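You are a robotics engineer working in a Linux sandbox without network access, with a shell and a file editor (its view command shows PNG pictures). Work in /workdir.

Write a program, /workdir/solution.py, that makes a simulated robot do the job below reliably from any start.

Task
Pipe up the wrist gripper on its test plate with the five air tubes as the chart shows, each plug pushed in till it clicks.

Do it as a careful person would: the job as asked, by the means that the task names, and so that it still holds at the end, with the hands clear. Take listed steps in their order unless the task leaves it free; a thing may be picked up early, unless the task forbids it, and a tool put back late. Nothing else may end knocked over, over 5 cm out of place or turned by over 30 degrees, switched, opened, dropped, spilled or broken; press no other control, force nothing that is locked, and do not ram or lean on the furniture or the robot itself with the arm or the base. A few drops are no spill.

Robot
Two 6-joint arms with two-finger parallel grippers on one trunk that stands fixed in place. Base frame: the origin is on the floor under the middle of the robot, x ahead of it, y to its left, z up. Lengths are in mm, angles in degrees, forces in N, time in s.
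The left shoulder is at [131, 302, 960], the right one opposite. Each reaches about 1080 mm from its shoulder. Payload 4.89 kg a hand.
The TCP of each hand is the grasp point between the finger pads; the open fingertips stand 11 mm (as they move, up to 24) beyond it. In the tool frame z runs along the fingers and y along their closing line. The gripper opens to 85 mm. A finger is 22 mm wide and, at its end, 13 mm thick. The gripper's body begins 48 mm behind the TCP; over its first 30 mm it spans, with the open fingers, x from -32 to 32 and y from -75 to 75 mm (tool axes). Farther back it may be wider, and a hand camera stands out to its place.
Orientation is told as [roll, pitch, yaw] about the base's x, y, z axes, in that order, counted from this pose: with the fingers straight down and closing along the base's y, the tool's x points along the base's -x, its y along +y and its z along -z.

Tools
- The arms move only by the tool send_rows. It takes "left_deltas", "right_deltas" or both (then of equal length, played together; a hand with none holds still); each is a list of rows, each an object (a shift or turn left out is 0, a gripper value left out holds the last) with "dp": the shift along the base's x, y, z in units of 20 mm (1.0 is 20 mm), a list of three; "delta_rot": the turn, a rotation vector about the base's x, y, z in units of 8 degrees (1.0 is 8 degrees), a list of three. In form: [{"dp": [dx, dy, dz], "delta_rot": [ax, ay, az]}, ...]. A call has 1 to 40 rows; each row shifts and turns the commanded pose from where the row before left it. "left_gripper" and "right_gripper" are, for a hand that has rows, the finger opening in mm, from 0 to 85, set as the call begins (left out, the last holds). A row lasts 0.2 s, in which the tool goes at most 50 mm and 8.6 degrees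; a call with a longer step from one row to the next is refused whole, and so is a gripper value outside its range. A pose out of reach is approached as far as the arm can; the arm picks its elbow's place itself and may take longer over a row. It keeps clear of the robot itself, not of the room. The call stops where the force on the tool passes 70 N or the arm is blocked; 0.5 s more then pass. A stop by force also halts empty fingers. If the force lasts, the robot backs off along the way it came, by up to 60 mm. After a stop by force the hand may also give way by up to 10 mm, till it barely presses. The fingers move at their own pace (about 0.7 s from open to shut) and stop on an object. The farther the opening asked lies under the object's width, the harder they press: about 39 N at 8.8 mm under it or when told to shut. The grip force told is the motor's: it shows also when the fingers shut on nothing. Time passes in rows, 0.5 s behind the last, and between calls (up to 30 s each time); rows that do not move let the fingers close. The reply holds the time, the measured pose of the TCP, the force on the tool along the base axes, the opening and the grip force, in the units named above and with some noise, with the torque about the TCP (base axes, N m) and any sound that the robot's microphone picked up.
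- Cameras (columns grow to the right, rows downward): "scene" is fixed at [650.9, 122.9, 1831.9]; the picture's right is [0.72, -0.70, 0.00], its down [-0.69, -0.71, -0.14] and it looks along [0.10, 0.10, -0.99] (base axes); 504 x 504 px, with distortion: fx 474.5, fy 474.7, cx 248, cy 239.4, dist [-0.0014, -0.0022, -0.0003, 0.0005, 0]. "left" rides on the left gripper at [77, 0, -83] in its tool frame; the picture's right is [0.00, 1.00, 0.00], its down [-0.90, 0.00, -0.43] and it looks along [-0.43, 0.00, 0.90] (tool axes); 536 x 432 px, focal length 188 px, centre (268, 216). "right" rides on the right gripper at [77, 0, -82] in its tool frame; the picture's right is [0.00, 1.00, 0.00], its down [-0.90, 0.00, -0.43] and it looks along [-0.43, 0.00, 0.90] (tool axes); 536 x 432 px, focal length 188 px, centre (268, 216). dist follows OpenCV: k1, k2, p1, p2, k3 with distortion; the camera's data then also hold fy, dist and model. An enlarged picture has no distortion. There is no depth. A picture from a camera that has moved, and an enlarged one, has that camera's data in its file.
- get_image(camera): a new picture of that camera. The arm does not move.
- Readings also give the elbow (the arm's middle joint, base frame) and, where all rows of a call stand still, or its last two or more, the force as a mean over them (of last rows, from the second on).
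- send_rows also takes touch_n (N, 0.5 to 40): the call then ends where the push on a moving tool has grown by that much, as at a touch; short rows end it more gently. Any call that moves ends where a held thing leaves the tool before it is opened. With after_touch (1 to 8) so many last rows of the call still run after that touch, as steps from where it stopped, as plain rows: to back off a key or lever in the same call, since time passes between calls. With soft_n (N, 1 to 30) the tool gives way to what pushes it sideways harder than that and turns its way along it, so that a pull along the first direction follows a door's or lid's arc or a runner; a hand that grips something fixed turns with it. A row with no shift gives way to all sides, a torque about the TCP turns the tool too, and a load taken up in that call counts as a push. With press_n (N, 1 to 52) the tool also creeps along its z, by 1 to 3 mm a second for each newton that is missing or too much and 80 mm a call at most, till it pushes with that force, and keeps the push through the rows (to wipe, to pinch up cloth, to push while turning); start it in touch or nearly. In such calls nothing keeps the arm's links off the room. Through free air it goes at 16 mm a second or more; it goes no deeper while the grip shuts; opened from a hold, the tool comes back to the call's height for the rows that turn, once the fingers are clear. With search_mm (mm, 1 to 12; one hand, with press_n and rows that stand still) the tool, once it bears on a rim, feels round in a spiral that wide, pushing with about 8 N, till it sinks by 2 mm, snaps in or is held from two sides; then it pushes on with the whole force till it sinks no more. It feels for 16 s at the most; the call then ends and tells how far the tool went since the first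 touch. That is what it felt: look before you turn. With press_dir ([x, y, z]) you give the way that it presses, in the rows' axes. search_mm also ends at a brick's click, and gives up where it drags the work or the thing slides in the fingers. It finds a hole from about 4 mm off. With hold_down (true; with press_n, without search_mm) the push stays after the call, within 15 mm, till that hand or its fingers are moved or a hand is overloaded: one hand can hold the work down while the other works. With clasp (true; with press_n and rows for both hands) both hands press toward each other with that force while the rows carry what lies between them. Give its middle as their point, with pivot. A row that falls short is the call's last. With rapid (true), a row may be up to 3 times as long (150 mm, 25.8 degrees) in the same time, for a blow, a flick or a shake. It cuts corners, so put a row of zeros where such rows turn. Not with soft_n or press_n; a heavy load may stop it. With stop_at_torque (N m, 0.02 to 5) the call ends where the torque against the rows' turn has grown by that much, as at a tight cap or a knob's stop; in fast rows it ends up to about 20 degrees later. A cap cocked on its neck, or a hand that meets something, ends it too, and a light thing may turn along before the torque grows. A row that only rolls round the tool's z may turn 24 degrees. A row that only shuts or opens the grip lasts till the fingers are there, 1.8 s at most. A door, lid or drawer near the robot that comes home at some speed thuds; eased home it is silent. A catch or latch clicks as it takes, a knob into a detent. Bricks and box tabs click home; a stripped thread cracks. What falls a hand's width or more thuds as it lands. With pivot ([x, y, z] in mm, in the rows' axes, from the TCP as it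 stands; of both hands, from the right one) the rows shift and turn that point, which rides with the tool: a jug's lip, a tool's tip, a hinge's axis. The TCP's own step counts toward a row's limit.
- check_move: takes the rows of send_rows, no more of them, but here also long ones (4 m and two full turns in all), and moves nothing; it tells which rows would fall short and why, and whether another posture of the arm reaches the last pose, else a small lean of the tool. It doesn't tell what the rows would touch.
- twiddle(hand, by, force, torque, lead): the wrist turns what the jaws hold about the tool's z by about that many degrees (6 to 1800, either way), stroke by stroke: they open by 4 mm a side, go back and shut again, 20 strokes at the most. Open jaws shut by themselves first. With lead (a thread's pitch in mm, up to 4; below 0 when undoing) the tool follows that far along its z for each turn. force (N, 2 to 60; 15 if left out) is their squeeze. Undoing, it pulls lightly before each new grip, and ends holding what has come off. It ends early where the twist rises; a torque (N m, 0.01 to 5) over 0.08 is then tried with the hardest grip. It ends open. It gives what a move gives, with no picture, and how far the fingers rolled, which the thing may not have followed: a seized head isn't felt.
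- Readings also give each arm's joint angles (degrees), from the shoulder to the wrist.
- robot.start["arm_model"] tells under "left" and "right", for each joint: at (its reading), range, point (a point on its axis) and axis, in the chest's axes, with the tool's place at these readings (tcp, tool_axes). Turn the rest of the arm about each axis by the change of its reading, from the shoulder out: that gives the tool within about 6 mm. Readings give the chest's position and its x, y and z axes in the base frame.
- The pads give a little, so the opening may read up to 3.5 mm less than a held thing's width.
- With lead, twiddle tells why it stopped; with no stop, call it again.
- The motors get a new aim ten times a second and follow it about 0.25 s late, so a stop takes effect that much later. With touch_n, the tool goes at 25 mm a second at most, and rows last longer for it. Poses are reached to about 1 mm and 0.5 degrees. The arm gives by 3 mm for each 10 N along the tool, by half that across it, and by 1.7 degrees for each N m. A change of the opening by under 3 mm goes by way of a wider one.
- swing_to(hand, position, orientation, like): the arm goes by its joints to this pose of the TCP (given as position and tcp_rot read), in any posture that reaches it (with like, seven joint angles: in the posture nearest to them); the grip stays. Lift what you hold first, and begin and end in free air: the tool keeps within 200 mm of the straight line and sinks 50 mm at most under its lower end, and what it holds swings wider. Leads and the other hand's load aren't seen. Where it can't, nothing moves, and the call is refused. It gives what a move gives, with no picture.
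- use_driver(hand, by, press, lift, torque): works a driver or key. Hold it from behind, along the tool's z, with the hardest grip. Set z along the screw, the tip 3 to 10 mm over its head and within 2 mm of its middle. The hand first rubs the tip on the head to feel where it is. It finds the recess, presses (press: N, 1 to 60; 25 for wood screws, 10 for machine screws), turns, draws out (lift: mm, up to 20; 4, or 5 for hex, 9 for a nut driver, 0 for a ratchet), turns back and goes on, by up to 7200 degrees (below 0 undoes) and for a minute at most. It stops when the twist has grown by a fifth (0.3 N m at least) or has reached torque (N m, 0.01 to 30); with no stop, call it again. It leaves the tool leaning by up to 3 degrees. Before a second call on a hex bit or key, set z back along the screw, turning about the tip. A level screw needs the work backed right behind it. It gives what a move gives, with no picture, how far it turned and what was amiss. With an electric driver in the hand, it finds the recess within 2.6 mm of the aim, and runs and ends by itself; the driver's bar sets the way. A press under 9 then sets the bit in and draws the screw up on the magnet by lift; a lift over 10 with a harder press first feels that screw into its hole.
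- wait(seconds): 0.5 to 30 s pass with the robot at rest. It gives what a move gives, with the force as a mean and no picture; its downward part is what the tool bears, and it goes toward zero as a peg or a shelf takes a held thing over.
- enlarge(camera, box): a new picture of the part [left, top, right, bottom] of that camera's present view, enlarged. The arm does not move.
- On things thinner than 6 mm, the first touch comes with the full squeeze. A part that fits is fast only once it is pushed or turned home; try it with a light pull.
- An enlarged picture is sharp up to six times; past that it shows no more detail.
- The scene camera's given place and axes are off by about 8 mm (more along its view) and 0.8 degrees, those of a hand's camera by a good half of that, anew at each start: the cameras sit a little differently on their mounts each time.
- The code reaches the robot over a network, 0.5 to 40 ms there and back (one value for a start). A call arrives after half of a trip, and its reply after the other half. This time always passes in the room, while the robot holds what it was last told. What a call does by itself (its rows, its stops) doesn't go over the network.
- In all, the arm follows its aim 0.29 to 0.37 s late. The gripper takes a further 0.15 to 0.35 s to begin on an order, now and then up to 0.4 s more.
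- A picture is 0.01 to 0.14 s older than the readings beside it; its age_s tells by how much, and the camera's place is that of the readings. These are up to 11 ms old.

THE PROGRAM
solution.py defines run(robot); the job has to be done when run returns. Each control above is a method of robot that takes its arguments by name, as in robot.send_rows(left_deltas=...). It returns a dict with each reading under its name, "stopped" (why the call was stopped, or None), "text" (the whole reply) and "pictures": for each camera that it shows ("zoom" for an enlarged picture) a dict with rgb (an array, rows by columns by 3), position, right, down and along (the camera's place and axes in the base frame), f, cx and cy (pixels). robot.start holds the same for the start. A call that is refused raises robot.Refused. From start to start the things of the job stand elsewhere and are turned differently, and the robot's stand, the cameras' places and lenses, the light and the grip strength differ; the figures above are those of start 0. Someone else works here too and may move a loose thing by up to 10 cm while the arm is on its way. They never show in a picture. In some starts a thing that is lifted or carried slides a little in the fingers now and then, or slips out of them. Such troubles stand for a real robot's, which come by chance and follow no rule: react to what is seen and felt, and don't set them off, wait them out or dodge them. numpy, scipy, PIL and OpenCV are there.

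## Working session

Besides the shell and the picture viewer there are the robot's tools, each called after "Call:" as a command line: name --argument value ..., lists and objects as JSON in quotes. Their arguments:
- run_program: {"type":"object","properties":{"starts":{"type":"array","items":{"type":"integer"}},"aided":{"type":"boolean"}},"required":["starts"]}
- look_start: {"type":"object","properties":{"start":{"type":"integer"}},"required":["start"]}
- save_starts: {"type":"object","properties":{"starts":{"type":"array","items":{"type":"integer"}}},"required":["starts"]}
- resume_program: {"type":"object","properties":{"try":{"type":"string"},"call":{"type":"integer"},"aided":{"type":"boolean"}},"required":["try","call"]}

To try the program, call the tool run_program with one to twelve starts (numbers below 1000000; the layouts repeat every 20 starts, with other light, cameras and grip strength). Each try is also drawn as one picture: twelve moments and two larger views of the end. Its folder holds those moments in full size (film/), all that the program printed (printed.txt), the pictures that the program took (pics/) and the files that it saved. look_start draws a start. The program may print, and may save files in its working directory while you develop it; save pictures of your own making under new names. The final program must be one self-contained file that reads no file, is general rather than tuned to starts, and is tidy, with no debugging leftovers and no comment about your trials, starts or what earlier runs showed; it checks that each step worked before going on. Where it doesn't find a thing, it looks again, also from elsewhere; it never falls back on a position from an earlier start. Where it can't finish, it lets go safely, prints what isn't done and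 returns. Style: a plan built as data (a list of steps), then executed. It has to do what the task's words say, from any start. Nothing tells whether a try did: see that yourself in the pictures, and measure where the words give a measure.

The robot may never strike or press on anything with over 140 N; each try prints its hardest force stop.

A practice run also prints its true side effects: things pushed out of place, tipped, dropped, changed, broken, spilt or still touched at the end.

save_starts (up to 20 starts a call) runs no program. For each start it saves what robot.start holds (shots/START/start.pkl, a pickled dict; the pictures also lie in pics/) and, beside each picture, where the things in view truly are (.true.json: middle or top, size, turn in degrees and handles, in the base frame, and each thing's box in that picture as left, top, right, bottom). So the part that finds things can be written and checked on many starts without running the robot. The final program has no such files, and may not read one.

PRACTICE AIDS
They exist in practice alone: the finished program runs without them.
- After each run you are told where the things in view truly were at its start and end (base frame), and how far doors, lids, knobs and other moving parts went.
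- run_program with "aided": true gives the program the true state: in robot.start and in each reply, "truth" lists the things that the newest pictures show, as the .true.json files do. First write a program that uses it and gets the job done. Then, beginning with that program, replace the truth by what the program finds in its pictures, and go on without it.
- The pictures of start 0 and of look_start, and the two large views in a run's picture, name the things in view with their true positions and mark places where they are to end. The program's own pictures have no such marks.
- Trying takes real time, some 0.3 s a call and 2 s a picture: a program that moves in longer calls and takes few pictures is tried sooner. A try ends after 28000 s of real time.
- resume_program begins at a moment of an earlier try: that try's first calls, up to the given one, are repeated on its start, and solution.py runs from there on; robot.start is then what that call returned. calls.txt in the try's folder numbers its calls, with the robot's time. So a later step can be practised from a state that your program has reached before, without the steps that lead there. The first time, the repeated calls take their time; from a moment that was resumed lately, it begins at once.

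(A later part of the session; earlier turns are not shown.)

Call:
run_program --starts '[300,301,302,303,304,305,306,307,308,309,310,311]'

```text
start 300: the program ran to its end; ended at 1321 s after 770 calls; force stops 0; side effects: none; picture: runs/046_start300/film.png
truly, at the start (base frame, mm): blue air tube middle [732.0, 520.0, 743.0]; blue tube plug middle [818.0, 548.0, 747.0], turned -84.0 degrees; blue tube plug middle [822.0, 510.0, 747.0], turned -84.0 degrees; red air tube middle [864.0, 475.0, 743.0]; red tube plug middle [988.0, 495.0, 747.0], turned -90.0 degrees; red tube plug middle [988.0, 457.0, 747.0], turned -90.0 degrees; yellow air tube middle [725.0, 432.0, 743.0]; yellow tube plug middle [847.0, 403.0, 747.0], turned -112.0 degrees; yellow tube plug middle [833.0, 367.0, 747.0], turned -112.0 degrees; green air tube middle [860.0, -14.0, 745.0]; green tube plug middle [981.0, 19.0, 747.0], turned -87.0 degrees; green tube plug middle [995.0, -24.0, 747.0], turned -87.0 degrees; black air tube middle [878.0, -56.0, 744.0]; black tube plug middle [1011.0, -96.0, 747.0], turned -114.0 degrees; black tube plug middle [986.0, -130.0, 747.0], turned -109.0 degrees; star knob middle [745.0, -380.0, 887.0], turned -90.0 degrees
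truly, at the end (base frame, mm): blue air tube middle [812.0, 252.0, 822.0]; blue tube plug middle [892.0, 228.0, 840.0], turned -90.0 degrees; blue tube plug middle [892.0, 286.0, 840.0], turned -90.0 degrees; red air tube middle [753.0, 207.0, 778.0]; red tube plug middle [892.0, 190.0, 840.0], turned -90.0 degrees; red tube plug middle [808.0, 134.0, 773.0], turned -90.0 degrees; yellow air tube middle [760.0, 172.0, 774.0]; yellow tube plug middle [892.0, 152.0, 840.0], turned -90.0 degrees; yellow tube plug middle [808.0, 92.0, 773.0], turned -91.0 degrees; green air tube middle [740.0, 146.0, 775.0]; green tube plug middle [808.0, 226.0, 773.0], turned -90.0 degrees; green tube plug middle [892.0, 114.0, 840.0], turned -90.0 degrees; black air tube middle [740.0, 140.0, 781.0]; black tube plug middle [808.0, 268.0, 773.0], turned -90.0 degrees; black tube plug middle [892.0, 76.0, 840.0], turned -90.0 degrees; star knob middle [745.0, -380.0, 887.0], turned -90.0 degrees
Taking the green tube: the hand does not get at the plug.
Taking the green tube: the hand does not get at the plug.
Taking the green tube: the hand does not get at the plug.
Taking the green tube: the hand does not get at the plug.
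Taking the green tube: the hand does not get at the plug.
The green tube to C: no green plug could be taken.
Taking the green tube: the hand does not get at the plug.

start 301: the program ran to its end; ended at 695 s after 458 calls; force stops 0; side effects: none; picture: runs/046_start301/film.png
truly, at the start (base frame, mm): blue air tube middle [913.0, 427.0, 743.0]; blue tube plug middle [1004.0, 435.0, 747.0], turned -97.0 degrees; blue tube plug middle [999.0, 397.0, 747.0], turned -97.0 degrees; red air tube middle [773.0, 419.0, 743.0]; red tube plug middle [888.0, 472.0, 747.0], turned -73.0 degrees; red tube plug middle [897.0, 435.0, 747.0], turned -82.0 degrees; yellow air tube middle [763.0, 366.0, 744.0]; yellow tube plug middle [887.0, 379.0, 747.0], turned -88.0 degrees; yellow tube plug middle [888.0, 352.0, 747.0], turned -90.0 degrees; green air tube middle [658.0, 48.0, 744.0]; green tube plug middle [777.0, -8.0, 747.0], turned -124.0 degrees; green tube plug middle [755.0, -37.0, 747.0], turned -122.0 degrees; black air tube middle [714.0, -4.0, 743.0]; black tube plug middle [835.0, -68.0, 747.0], turned -128.0 degrees; black tube plug middle [810.0, -97.0, 747.0], turned -120.0 degrees; knurled collet nut middle [680.0, 704.0, 753.0], turned 180.0 degrees
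truly, at the end (base frame, mm): blue air tube middle [812.0, 253.0, 822.0]; blue tube plug middle [892.0, 228.0, 840.0], turned -90.0 degrees; blue tube plug middle [892.0, 286.0, 840.0], turned -90.0 degrees; red air tube middle [759.0, 212.0, 777.0]; red tube plug middle [892.0, 190.0, 840.0], turned -90.0 degrees; red tube plug middle [808.0, 134.0, 773.0], turned -90.0 degrees; yellow air tube middle [754.0, 167.0, 776.0]; yellow tube plug middle [892.0, 152.0, 840.0], turned -90.0 degrees; yellow tube plug middle [808.0, 92.0, 773.0], turned -90.0 degrees; green air tube middle [745.0, 130.0, 777.0]; green tube plug middle [808.0, 226.0, 773.0], turned -90.0 degrees; green tube plug middle [892.0, 114.0, 840.0], turned -90.0 degrees; black air tube middle [739.0, 143.0, 775.0]; black tube plug middle [808.0, 268.0, 773.0], turned -90.0 degrees; black tube plug middle [892.0, 76.0, 840.0], turned -90.0 degrees; star knob middle [745.0, -380.0, 887.0], turned -90.0 degrees
Taking the yellow tube: the fingers met something on the way down.
Taking the yellow tube: the hand does not get at the plug.

start 302: the program ran to its end; ended at 567 s after 375 calls; force stops 0; side effects: none; picture: runs/046_start302/film.png
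truly, at the start (base frame, mm): blue air tube middle [689.0, 491.0, 743.0]; blue tube plug middle [765.0, 541.0, 747.0], turned -69.0 degrees; blue tube plug middle [779.0, 505.0, 747.0], turned -69.0 degrees; red air tube middle [836.0, 453.0, 743.0]; red tube plug middle [958.0, 483.0, 747.0], turned -85.0 degrees; red tube plug middle [961.0, 445.0, 747.0], turned -85.0 degrees; yellow air tube middle [762.0, 379.0, 743.0]; yellow tube plug middle [886.0, 401.0, 747.0], turned -89.0 degrees; yellow tube plug middle [887.0, 363.0, 747.0], turned -89.0 degrees; green air tube middle [857.0, -47.0, 743.0]; green tube plug middle [983.0, -13.0, 747.0], turned -83.0 degrees; green tube plug middle [988.0, -51.0, 747.0], turned -83.0 degrees; black air tube middle [708.0, -112.0, 743.0]; black tube plug middle [840.0, -87.0, 747.0], turned -88.0 degrees; black tube plug middle [844.0, -116.0, 747.0], turned -84.0 degrees; knurled collet nut middle [680.0, 704.0, 753.0], turned 180.0 degrees
truly, at the end (base frame, mm): blue air tube middle [812.0, 253.0, 822.0]; blue tube plug middle [892.0, 228.0, 840.0], turned -90.0 degrees; blue tube plug middle [892.0, 286.0, 840.0], turned -90.0 degrees; red air tube middle [754.0, 208.0, 777.0]; red tube plug middle [892.0, 190.0, 840.0], turned -90.0 degrees; red tube plug middle [808.0, 134.0, 773.0], turned -90.0 degrees; yellow air tube middle [755.0, 167.0, 776.0]; yellow tube plug middle [892.0, 152.0, 840.0], turned -90.0 degrees; yellow tube plug middle [808.0, 92.0, 773.0], turned -90.0 degrees; green air tube middle [744.0, 131.0, 776.0]; green tube plug middle [808.0, 226.0, 773.0], turned -90.0 degrees; green tube plug middle [892.0, 114.0, 840.0], turned -90.0 degrees; black air tube middle [739.0, 143.0, 775.0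]; black tube plug middle [808.0, 268.0, 773.0], turned -90.0 degrees; black tube plug middle [892.0, 76.0, 840.0], turned -90.0 degrees; star knob middle [745.0, -380.0, 887.0], turned -90.0 degrees

start 303: the program ran to its end; ended at 853 s after 534 calls; force stops 0; side effects: none; picture: runs/046_start303/film.png
truly, at the start (base frame, mm): blue air tube middle [882.0, 494.0, 743.0]; blue tube plug middle [969.0, 469.0, 747.0], turned -118.0 degrees; blue tube plug middle [951.0, 436.0, 747.0], turned -118.0 degrees; red air tube middle [844.0, 409.0, 743.0]; red tube plug middle [959.0, 388.0, 747.0], turned -92.0 degrees; red tube plug middle [958.0, 350.0, 747.0], turned -92.0 degrees; yellow air tube middle [708.0, 354.0, 743.0]; yellow tube plug middle [828.0, 393.0, 747.0], turned -80.0 degrees; yellow tube plug middle [834.0, 355.0, 747.0], turned -80.0 degrees; green air tube middle [682.0, -86.0, 743.0]; green tube plug middle [783.0, -4.0, 747.0], turned -59.0 degrees; green tube plug middle [803.0, -37.0, 747.0], turned -59.0 degrees; black air tube middle [806.0, -193.0, 743.0]; black tube plug middle [910.0, -114.0, 747.0], turned -62.0 degrees; black tube plug middle [928.0, -148.0, 747.0], turned -62.0 degrees; white element middle [725.0, -265.0, 776.0], turned -90.0 degrees
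truly, at the end (base frame, mm): blue air tube middle [811.0, 253.0, 824.0]; blue tube plug middle [892.0, 228.0, 840.0], turned -90.0 degrees; blue tube plug middle [892.0, 286.0, 840.0], turned -90.0 degrees; red air tube middle [761.0, 217.0, 779.0]; red tube plug middle [892.0, 190.0, 840.0], turned -90.0 degrees; red tube plug middle [808.0, 134.0, 773.0], turned -90.0 degrees; yellow air tube middle [743.0, 135.0, 773.0]; yellow tube plug middle [892.0, 152.0, 840.0], turned -90.0 degrees; yellow tube plug middle [808.0, 92.0, 773.0], turned -90.0 degrees; green air tube middle [743.0, 132.0, 778.0]; green tube plug middle [808.0, 226.0, 773.0], turned -90.0 degrees; green tube plug middle [892.0, 114.0, 840.0], turned -90.0 degrees; black air tube middle [735.0, 147.0, 776.0]; black tube plug middle [808.0, 268.0, 773.0], turned -90.0 degrees; black tube plug middle [892.0, 76.0, 840.0], turned -90.0 degrees; white element middle [725.0, -265.0, 776.0], turned -90.0 degrees
The black tube to D: the plug slipped out of the fingers.
Taking the red tube: the hand does not get at the plug.

start 304: the program ran to its end; ended at 656 s after 420 calls; force stops 0; side effects: none; picture: runs/046_start304/film.png
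truly, at the start (base frame, mm): blue air tube middle [914.0, 458.0, 743.0]; blue tube plug middle [999.0, 488.0, 747.0], turned -83.0 degrees; blue tube plug middle [1004.0, 450.0, 747.0], turned -83.0 degrees; red air tube middle [639.0, 481.0, 742.0]; red tube plug middle [763.0, 463.0, 747.0], turned -107.0 degrees; red tube plug middle [752.0, 427.0, 747.0], turned -107.0 degrees; yellow air tube middle [822.0, 394.0, 743.0]; yellow tube plug middle [941.0, 433.0, 747.0], turned -80.0 degrees; yellow tube plug middle [948.0, 396.0, 747.0], turned -80.0 degrees; green air tube middle [858.0, -49.0, 743.0]; green tube plug middle [981.0, -5.0, 747.0], turned -79.0 degrees; green tube plug middle [988.0, -42.0, 747.0], turned -79.0 degrees; black air tube middle [749.0, -108.0, 743.0]; black tube plug middle [884.0, -105.0, 747.0], turned -97.0 degrees; black tube plug middle [880.0, -143.0, 747.0], turned -97.0 degrees; knurled collet nut middle [680.0, 704.0, 753.0], turned 180.0 degrees
truly, at the end (base frame, mm): blue air tube middle [813.0, 253.0, 820.0]; blue tube plug middle [892.0, 228.0, 840.0], turned -91.0 degrees; blue tube plug middle [892.0, 286.0, 840.0], turned -90.0 degrees; red air tube middle [752.0, 206.0, 777.0]; red tube plug middle [892.0, 190.0, 840.0], turned -90.0 degrees; red tube plug middle [808.0, 134.0, 773.0], turned -90.0 degrees; yellow air tube middle [747.0, 153.0, 774.0]; yellow tube plug middle [892.0, 152.0, 840.0], turned -90.0 degrees; yellow tube plug middle [808.0, 92.0, 773.0], turned -90.0 degrees; green air tube middle [744.0, 130.0, 776.0]; green tube plug middle [808.0, 226.0, 773.0], turned -90.0 degrees; green tube plug middle [892.0, 114.0, 840.0], turned -90.0 degrees; black air tube middle [738.0, 143.0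, 776.0]; black tube plug middle [808.0, 268.0, 773.0], turned -90.0 degrees; black tube plug middle [892.0, 76.0, 840.0], turned -90.0 degrees; star knob middle [745.0, -380.0, 887.0], turned -90.0 degrees

start 305: the program ran to its end; ended at 809 s after 513 calls; force stops 0; side effects: none; picture: runs/046_start305/film.png
truly, at the start (base frame, mm): blue air tube middle [799.0, 549.0, 743.0]; blue tube plug middle [889.0, 561.0, 747.0], turned -95.0 degrees; blue tube plug middle [885.0, 523.0, 747.0], turned -95.0 degrees; red air tube middle [834.0, 391.0, 743.0]; red tube plug middle [959.0, 405.0, 747.0], turned -93.0 degrees; red tube plug middle [957.0, 367.0, 747.0], turned -93.0 degrees; yellow air tube middle [699.0, 327.0, 743.0]; yellow tube plug middle [808.0, 389.0, 747.0], turned -67.0 degrees; yellow tube plug middle [822.0, 354.0, 747.0], turned -69.0 degrees; green air tube middle [665.0, 33.0, 743.0]; green tube plug middle [794.0, 14.0, 747.0], turned -107.0 degrees; green tube plug middle [783.0, -23.0, 747.0], turned -107.0 degrees; black air tube middle [877.0, -166.0, 743.0]; black tube plug middle [994.0, -98.0, 747.0], turned -68.0 degrees; black tube plug middle [1009.0, -133.0, 747.0], turned -68.0 degrees; star knob middle [745.0, -380.0, 887.0], turned -90.0 degrees
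truly, at the end (base frame, mm): blue air tube middle [812.0, 252.0, 821.0]; blue tube plug middle [892.0, 228.0, 840.0], turned -90.0 degrees; blue tube plug middle [892.0, 286.0, 840.0], turned -90.0 degrees; red air tube middle [754.0, 208.0, 776.0]; red tube plug middle [892.0, 190.0, 840.0], turned -90.0 degrees; red tube plug middle [808.0, 134.0, 773.0], turned -90.0 degrees; yellow air tube middle [747.0, 155.0, 776.0]; yellow tube plug middle [892.0, 152.0, 840.0], turned -90.0 degrees; yellow tube plug middle [808.0, 92.0, 773.0], turned -90.0 degrees; green air tube middle [742.0, 131.0, 780.0]; green tube plug middle [808.0, 226.0, 773.0], turned -90.0 degrees; green tube plug middle [892.0, 114.0, 840.0], turned -90.0 degrees; black air tube middle [739.0, 143.0, 775.0]; black tube plug middle [808.0, 268.0, 773.0], turned -90.0 degrees; black tube plug middle [892.0, 76.0, 840.0], turned -90.0 degrees; star knob middle [745.0, -380.0, 887.0], turned -90.0 degrees
The yellow tube to B: the plug slipped out of the fingers.

start 306: the program ran to its end; ended at 734 s after 482 calls; force stops 0; side effects: none; picture: runs/046_start306/film.png
truly, at the start (base frame, mm): blue air tube middle [885.0, 565.0, 743.0]; blue tube plug middle [975.0, 577.0, 747.0], turned -95.0 degrees; blue tube plug middle [972.0, 539.0, 747.0], turned -95.0 degrees; red air tube middle [855.0, 511.0, 743.0]; red tube plug middle [977.0, 478.0, 747.0], turned -114.0 degrees; red tube plug middle [961.0, 443.0, 747.0], turned -114.0 degrees; yellow air tube middle [718.0, 415.0, 743.0]; yellow tube plug middle [841.0, 442.0, 747.0], turned -86.0 degrees; yellow tube plug middle [843.0, 404.0, 747.0], turned -86.0 degrees; green air tube middle [635.0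, 178.0, 742.0]; green tube plug middle [762.0, 148.0, 747.0], turned -112.0 degrees; green tube plug middle [748.0, 112.0, 747.0], turned -112.0 degrees; black air tube middle [895.0, -92.0, 743.0]; black tube plug middle [1015.0, -29.0, 747.0], turned -70.0 degrees; black tube plug middle [1028.0, -64.0, 747.0], turned -70.0 degrees
truly, at the end (base frame, mm): blue air tube middle [813.0, 302.0, 821.0]; blue tube plug middle [892.0, 278.0, 840.0], turned -89.0 degrees; blue tube plug middle [892.0, 336.0, 840.0], turned -90.0 degrees; red air tube middle [755.0, 259.0, 777.0]; red tube plug middle [892.0, 240.0, 840.0], turned -90.0 degrees; red tube plug middle [808.0, 184.0, 773.0], turned -90.0 degrees; yellow air tube middle [755.0, 217.0, 775.0]; yellow tube plug middle [892.0, 202.0, 840.0], turned -90.0 degrees; yellow tube plug middle [808.0, 142.0, 773.0], turned -90.0 degrees; green air tube middle [745.0, 179.0, 777.0]; green tube plug middle [808.0, 276.0, 773.0], turned -90.0 degrees; green tube plug middle [892.0, 164.0, 840.0], turned -90.0 degrees; black air tube middle [739.0, 193.0, 775.0]; black tube plug middle [808.0, 318.0, 773.0], turned -90.0 degrees; black tube plug middle [892.0, 126.0, 840.0], turned -90.0 degrees; filter canister middle [745.0, -330.0, 827.0], turned -90.0 degrees
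The blue tube to P: the left hand did not get to its place.

start 307: the program ran to its end; ended at 763 s after 462 calls; force stops 0; side effects: none; picture: runs/046_start307/film.png
truly, at the start (base frame, mm): blue air tube middle [749.0, 545.0, 743.0]; blue tube plug middle [838.0, 565.0, 747.0], turned -89.0 degrees; blue tube plug middle [838.0, 527.0, 747.0], turned -89.0 degrees; red air tube middle [860.0, 418.0, 743.0]; red tube plug middle [970.0, 394.0, 747.0], turned -88.0 degrees; red tube plug middle [971.0, 357.0, 747.0], turned -88.0 degrees; yellow air tube middle [761.0, 388.0, 743.0]; yellow tube plug middle [886.0, 390.0, 747.0], turned -97.0 degrees; yellow tube plug middle [881.0, 353.0, 747.0], turned -97.0 degrees; green air tube middle [827.0, -34.0, 743.0]; green tube plug middle [953.0, 0.0, 747.0], turned -83.0 degrees; green tube plug middle [958.0, -37.0, 747.0], turned -83.0 degrees; black air tube middle [755.0, -195.0, 743.0]; black tube plug middle [861.0, -114.0, 747.0], turned -54.0 degrees; black tube plug middle [883.0, -145.0, 747.0], turned -54.0 degrees; knurled collet nut middle [680.0, 704.0, 753.0], turned 180.0 degrees
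truly, at the end (base frame, mm): blue air tube middle [812.0, 253.0, 823.0]; blue tube plug middle [892.0, 228.0, 840.0], turned -91.0 degrees; blue tube plug middle [892.0, 286.0, 840.0], turned -90.0 degrees; red air tube middle [776.0, 233.0, 780.0]; red tube plug middle [892.0, 190.0, 840.0], turned -90.0 degrees; red tube plug middle [808.0, 134.0, 773.0], turned -90.0 degrees; yellow air tube middle [753.0, 166.0, 774.0]; yellow tube plug middle [892.0, 152.0, 840.0], turned -90.0 degrees; yellow tube plug middle [808.0, 92.0, 773.0], turned -90.0 degrees; green air tube middle [744.0, 132.0, 776.0]; green tube plug middle [808.0, 226.0, 773.0], turned -90.0 degrees; green tube plug middle [892.0, 114.0, 840.0], turned -90.0 degrees; black air tube middle [738.0, 148.0, 776.0]; black tube plug middle [808.0, 268.0, 773.0], turned -90.0 degrees; black tube plug middle [892.0, 76.0, 840.0], turned -90.0 degrees; star knob middle [745.0, -380.0, 887.0], turned -90.0 degrees

start 308: the program ran to its end; ended at 680 s after 414 calls; force stops 0; side effects: none; picture: runs/046_start308/film.png
truly, at the start (base frame, mm): blue air tube middle [924.0, 448.0, 744.0]; blue tube plug middle [1007.0, 469.0, 747.0], turned -78.0 degrees; blue tube plug middle [1015.0, 431.0, 747.0], turned -78.0 degrees; red air tube middle [803.0, 480.0, 743.0]; red tube plug middle [927.0, 504.0, 747.0], turned -88.0 degrees; red tube plug middle [928.0, 466.0, 747.0], turned -88.0 degrees; yellow air tube middle [783.0, 354.0, 743.0]; yellow tube plug middle [899.0, 401.0, 747.0], turned -76.0 degrees; yellow tube plug middle [908.0, 365.0, 747.0], turned -76.0 degrees; green air tube middle [864.0, 11.0, 743.0]; green tube plug middle [996.0, 17.0, 747.0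], turned -104.0 degrees; green tube plug middle [987.0, -19.0, 747.0], turned -104.0 degrees; black air tube middle [805.0, -163.0, 743.0]; black tube plug middle [922.0, -95.0, 747.0], turned -68.0 degrees; black tube plug middle [937.0, -130.0, 747.0], turned -68.0 degrees; knurled collet nut middle [680.0, 704.0, 753.0], turned 180.0 degrees
truly, at the end (base frame, mm): blue air tube middle [813.0, 252.0, 822.0]; blue tube plug middle [892.0, 228.0, 840.0], turned -90.0 degrees; blue tube plug middle [892.0, 286.0, 840.0], turned -90.0 degrees; red air tube middle [754.0, 208.0, 777.0]; red tube plug middle [892.0, 190.0, 840.0], turned -90.0 degrees; red tube plug middle [808.0, 134.0, 773.0], turned -90.0 degrees; yellow air tube middle [755.0, 167.0, 775.0]; yellow tube plug middle [892.0, 152.0, 840.0], turned -90.0 degrees; yellow tube plug middle [808.0, 92.0, 773.0], turned -90.0 degrees; green air tube middle [748.0, 125.0, 776.0]; green tube plug middle [808.0, 226.0, 773.0], turned -90.0 degrees; green tube plug middle [892.0, 114.0, 840.0], turned -90.0 degrees; black air tube middle [739.0, 143.0, 775.0]; black tube plug middle [808.0, 268.0, 773.0], turned -90.0 degrees; black tube plug middle [892.0, 76.0, 840.0], turned -90.0 degrees; star knob middle [745.0, -380.0, 887.0], turned -90.0 degrees

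start 309: the program ran to its end; ended at 599 s after 381 calls; force stops 0; side effects: none; picture: runs/046_start309/film.png
truly, at the start (base frame, mm): blue air tube middle [886.0, 549.0, 743.0]; blue tube plug middle [976.0, 534.0, 747.0], turned -111.0 degrees; blue tube plug middle [962.0, 499.0, 747.0], turned -111.0 degrees; red air tube middle [746.0, 460.0, 743.0]; red tube plug middle [871.0, 471.0, 747.0], turned -94.0 degrees; red tube plug middle [868.0, 433.0, 747.0], turned -94.0 degrees; yellow air tube middle [674.0, 319.0, 743.0]; yellow tube plug middle [774.0, 395.0, 747.0], turned -61.0 degrees; yellow tube plug middle [792.0, 362.0, 747.0], turned -61.0 degrees; green air tube middle [664.0, -35.0, 744.0]; green tube plug middle [791.0, -5.0, 747.0], turned -85.0 degrees; green tube plug middle [794.0, -42.0, 747.0], turned -85.0 degrees; black air tube middle [814.0, -49.0, 743.0]; black tube plug middle [949.0, -35.0, 747.0], turned -92.0 degrees; black tube plug middle [948.0, -73.0, 747.0], turned -92.0 degrees; white element middle [725.0, -265.0, 776.0], turned -90.0 degrees
truly, at the end (base frame, mm): blue air tube middle [812.0, 253.0, 823.0]; blue tube plug middle [892.0, 228.0, 840.0], turned -90.0 degrees; blue tube plug middle [892.0, 286.0, 840.0], turned -90.0 degrees; red air tube middle [754.0, 208.0, 778.0]; red tube plug middle [892.0, 190.0, 840.0], turned -90.0 degrees; red tube plug middle [808.0, 134.0, 773.0], turned -90.0 degrees; yellow air tube middle [755.0, 167.0, 775.0]; yellow tube plug middle [892.0, 152.0, 840.0], turned -90.0 degrees; yellow tube plug middle [808.0, 92.0, 773.0], turned -90.0 degrees; green air tube middle [745.0, 130.0, 776.0]; green tube plug middle [808.0, 226.0,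 773.0], turned -90.0 degrees; green tube plug middle [892.0, 114.0, 840.0], turned -90.0 degrees; black air tube middle [739.0, 143.0, 775.0]; black tube plug middle [808.0, 268.0, 773.0], turned -90.0 degrees; black tube plug middle [892.0, 76.0, 840.0], turned -90.0 degrees; star knob middle [745.0, -380.0, 887.0], turned -90.0 degrees

start 310: the program ran to its end; ended at 714 s after 455 calls; force stops 0; side effects: none; picture: runs/046_start310/film.png
truly, at the start (base frame, mm): blue air tube middle [692.0, 520.0, 743.0]; blue tube plug middle [780.0, 543.0, 747.0], turned -87.0 degrees; blue tube plug middle [781.0, 505.0, 747.0], turned -87.0 degrees; red air tube middle [770.0, 451.0, 743.0]; red tube plug middle [892.0, 479.0, 747.0], turned -86.0 degrees; red tube plug middle [895.0, 441.0, 747.0], turned -86.0 degrees; yellow air tube middle [883.0, 350.0, 743.0]; yellow tube plug middle [1001.0, 361.0, 747.0], turned -81.0 degrees; yellow tube plug middle [1007.0, 324.0, 747.0], turned -81.0 degrees; green air tube middle [644.0, 162.0, 743.0]; green tube plug middle [766.0, 117.0, 747.0], turned -118.0 degrees; green tube plug middle [748.0, 83.0, 747.0], turned -118.0 degrees; black air tube middle [838.0, -43.0, 743.0]; black tube plug middle [973.0, -58.0, 747.0], turned -105.0 degrees; black tube plug middle [964.0, -95.0, 747.0], turned -105.0 degrees; white element middle [725.0, -265.0, 776.0], turned -90.0 degrees
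truly, at the end (base frame, mm): blue air tube middle [812.0, 253.0, 822.0]; blue tube plug middle [892.0, 228.0, 840.0], turned -90.0 degrees; blue tube plug middle [892.0, 286.0, 840.0], turned -90.0 degrees; red air tube middle [754.0, 208.0, 777.0]; red tube plug middle [892.0, 190.0, 840.0], turned -90.0 degrees; red tube plug middle [808.0, 134.0, 773.0], turned -90.0 degrees; yellow air tube middle [773.0, 188.0, 774.0]; yellow tube plug middle [892.0, 152.0, 840.0], turned -90.0 degrees; yellow tube plug middle [808.0, 92.0, 773.0], turned -90.0 degrees; green air tube middle [744.0, 130.0, 776.0]; green tube plug middle [808.0, 226.0, 773.0], turned -90.0 degrees; green tube plug middle [892.0, 114.0, 840.0], turned -90.0 degrees; black air tube middle [739.0, 143.0, 776.0]; black tube plug middle [808.0, 268.0, 773.0], turned -90.0 degrees; black tube plug middle [892.0, 76.0, 840.0], turned -90.0 degrees; star knob middle [745.0, -380.0, 887.0], turned -90.0 degrees
Taking the yellow tube: the fingers met something on the way down.

start 311: the program ran to its end; ended at 1702 s after 1021 calls; force stops 0; side effects: none; picture: runs/046_start311/film.png
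truly, at the start (base frame, mm): blue air tube middle [882.0, 504.0, 743.0]; blue tube plug middle [965.0, 532.0, 747.0], turned -76.0 degrees; blue tube plug middle [974.0, 495.0, 747.0], turned -76.0 degrees; red air tube middle [776.0, 456.0, 743.0]; red tube plug middle [901.0, 478.0, 747.0], turned -89.0 degrees; red tube plug middle [900.0, 440.0, 747.0], turned -92.0 degrees; yellow air tube middle [832.0, 428.0, 744.0]; yellow tube plug middle [954.0, 401.0, 747.0], turned -111.0 degrees; yellow tube plug middle [939.0, 361.0, 747.0], turned -116.0 degrees; green air tube middle [668.0, -58.0, 743.0]; green tube plug middle [774.0, 18.0, 747.0], turned -63.0 degrees; green tube plug middle [791.0, -16.0, 747.0], turned -63.0 degrees; black air tube middle [796.0, -44.0, 743.0]; black tube plug middle [928.0, -23.0, 747.0], turned -88.0 degrees; black tube plug middle [929.0, -61.0, 747.0], turned -88.0 degrees
truly, at the end (base frame, mm): blue air tube middle [813.0, 252.0, 820.0]; blue tube plug middle [892.0, 228.0, 840.0], turned -90.0 degrees; blue tube plug middle [892.0, 286.0, 840.0], turned -90.0 degrees; red air tube middle [802.0, 208.0, 792.0]; red tube plug middle [808.0, 134.0, 773.0], turned -90.0 degrees; red tube plug middle [892.0, 190.0, 840.0], turned -90.0 degrees; yellow air tube middle [790.0, 180.0, 780.0]; yellow tube plug middle [891.0, 152.0, 840.0], turned -91.0 degrees; yellow tube plug middle [808.0, 92.0, 773.0], turned -90.0 degrees; green air tube middle [748.0, 123.0, 776.0]; green tube plug middle [808.0, 226.0, 773.0], turned -90.0 degrees; green tube plug middle [892.0, 114.0, 840.0], turned -90.0 degrees; black air tube middle [736.0, 146.0, 774.0]; black tube plug middle [808.0, 268.0, 773.0], turned -90.0 degrees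; black tube plug middle [892.0, 76.0, 840.0], turned -90.0 degrees; star knob middle [745.0, -380.0, 887.0], turned -90.0 degrees
Taking the red tube: the hand does not get at the plug.
Taking the yellow tube: the fingers met something on the way down.
Taking the yellow tube: the fingers met something on the way down.
The black tube to LEFT OPEN: the plug has slid too far in the fingers.
Taking the red tube: the fingers shut to 0.0 mm.
The red tube to A: no red plug could be taken.
Taking the red tube: the tube is no longer there.
Taking the red tube: the hand does not get at the plug.
The red tube to A: no red plug could be taken.
Taking the red tube: the hand does not get at the plug.
Taking the red tube: the fingers shut to 0.0 mm.
```

```bash
cd /workdir && md5sum solution.py final_v1.txt && wc -l solution.py && ls runs | tail -30 && ls runs/046_start311
```

```text
4be3e4cebbaf1161fe3e8b9ee6d8e35a  solution.py
4be3e4cebbaf1161fe3e8b9ee6d8e35a  final_v1.txt
1585 solution.py
044_start253
044_start255
044_start259
044_start268
044_start273
044_start275
045_start228
045_start233
045_start235
045_start239
045_start248
045_start253
045_start255
045_start273
045_start275
045_start288
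045_start293
045_start295
046_start300
046_start301
046_start302
046_start303
046_start304
046_start305
046_start306
046_start307
046_start308
046_start309
046_start310
046_start311
calls.txt
film
film.png
pics
printed.txt
solution.py
```

```bash
cd /workdir && cat runs/046_start311/printed.txt; echo ------; cat runs/046_start300/printed.txt
```

```text
Taking the red tube: the hand does not get at the plug.
Taking the yellow tube: the fingers met something on the way down.
Taking the yellow tube: the fingers met something on the way down.
The black tube to LEFT OPEN: the plug has slid too far in the fingers.
Taking the red tube: the fingers shut to 0.0 mm.
The red tube to A: no red plug could be taken.
Taking the red tube: the tube is no longer there.
Taking the red tube: the hand does not get at the plug.
The red tube to A: no red plug could be taken.
Taking the red tube: the hand does not get at the plug.
Taking the red tube: the fingers shut to 0.0 mm.
------
Taking the green tube: the hand does not get at the plug.
Taking the green tube: the hand does not get at the plug.
Taking the green tube: the hand does not get at the plug.
Taking the green tube: the hand does not get at the plug.
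Taking the green tube: the hand does not get at the plug.
The green tube to C: no green plug could be taken.
Taking the green tube: the hand does not get at the plug.
```

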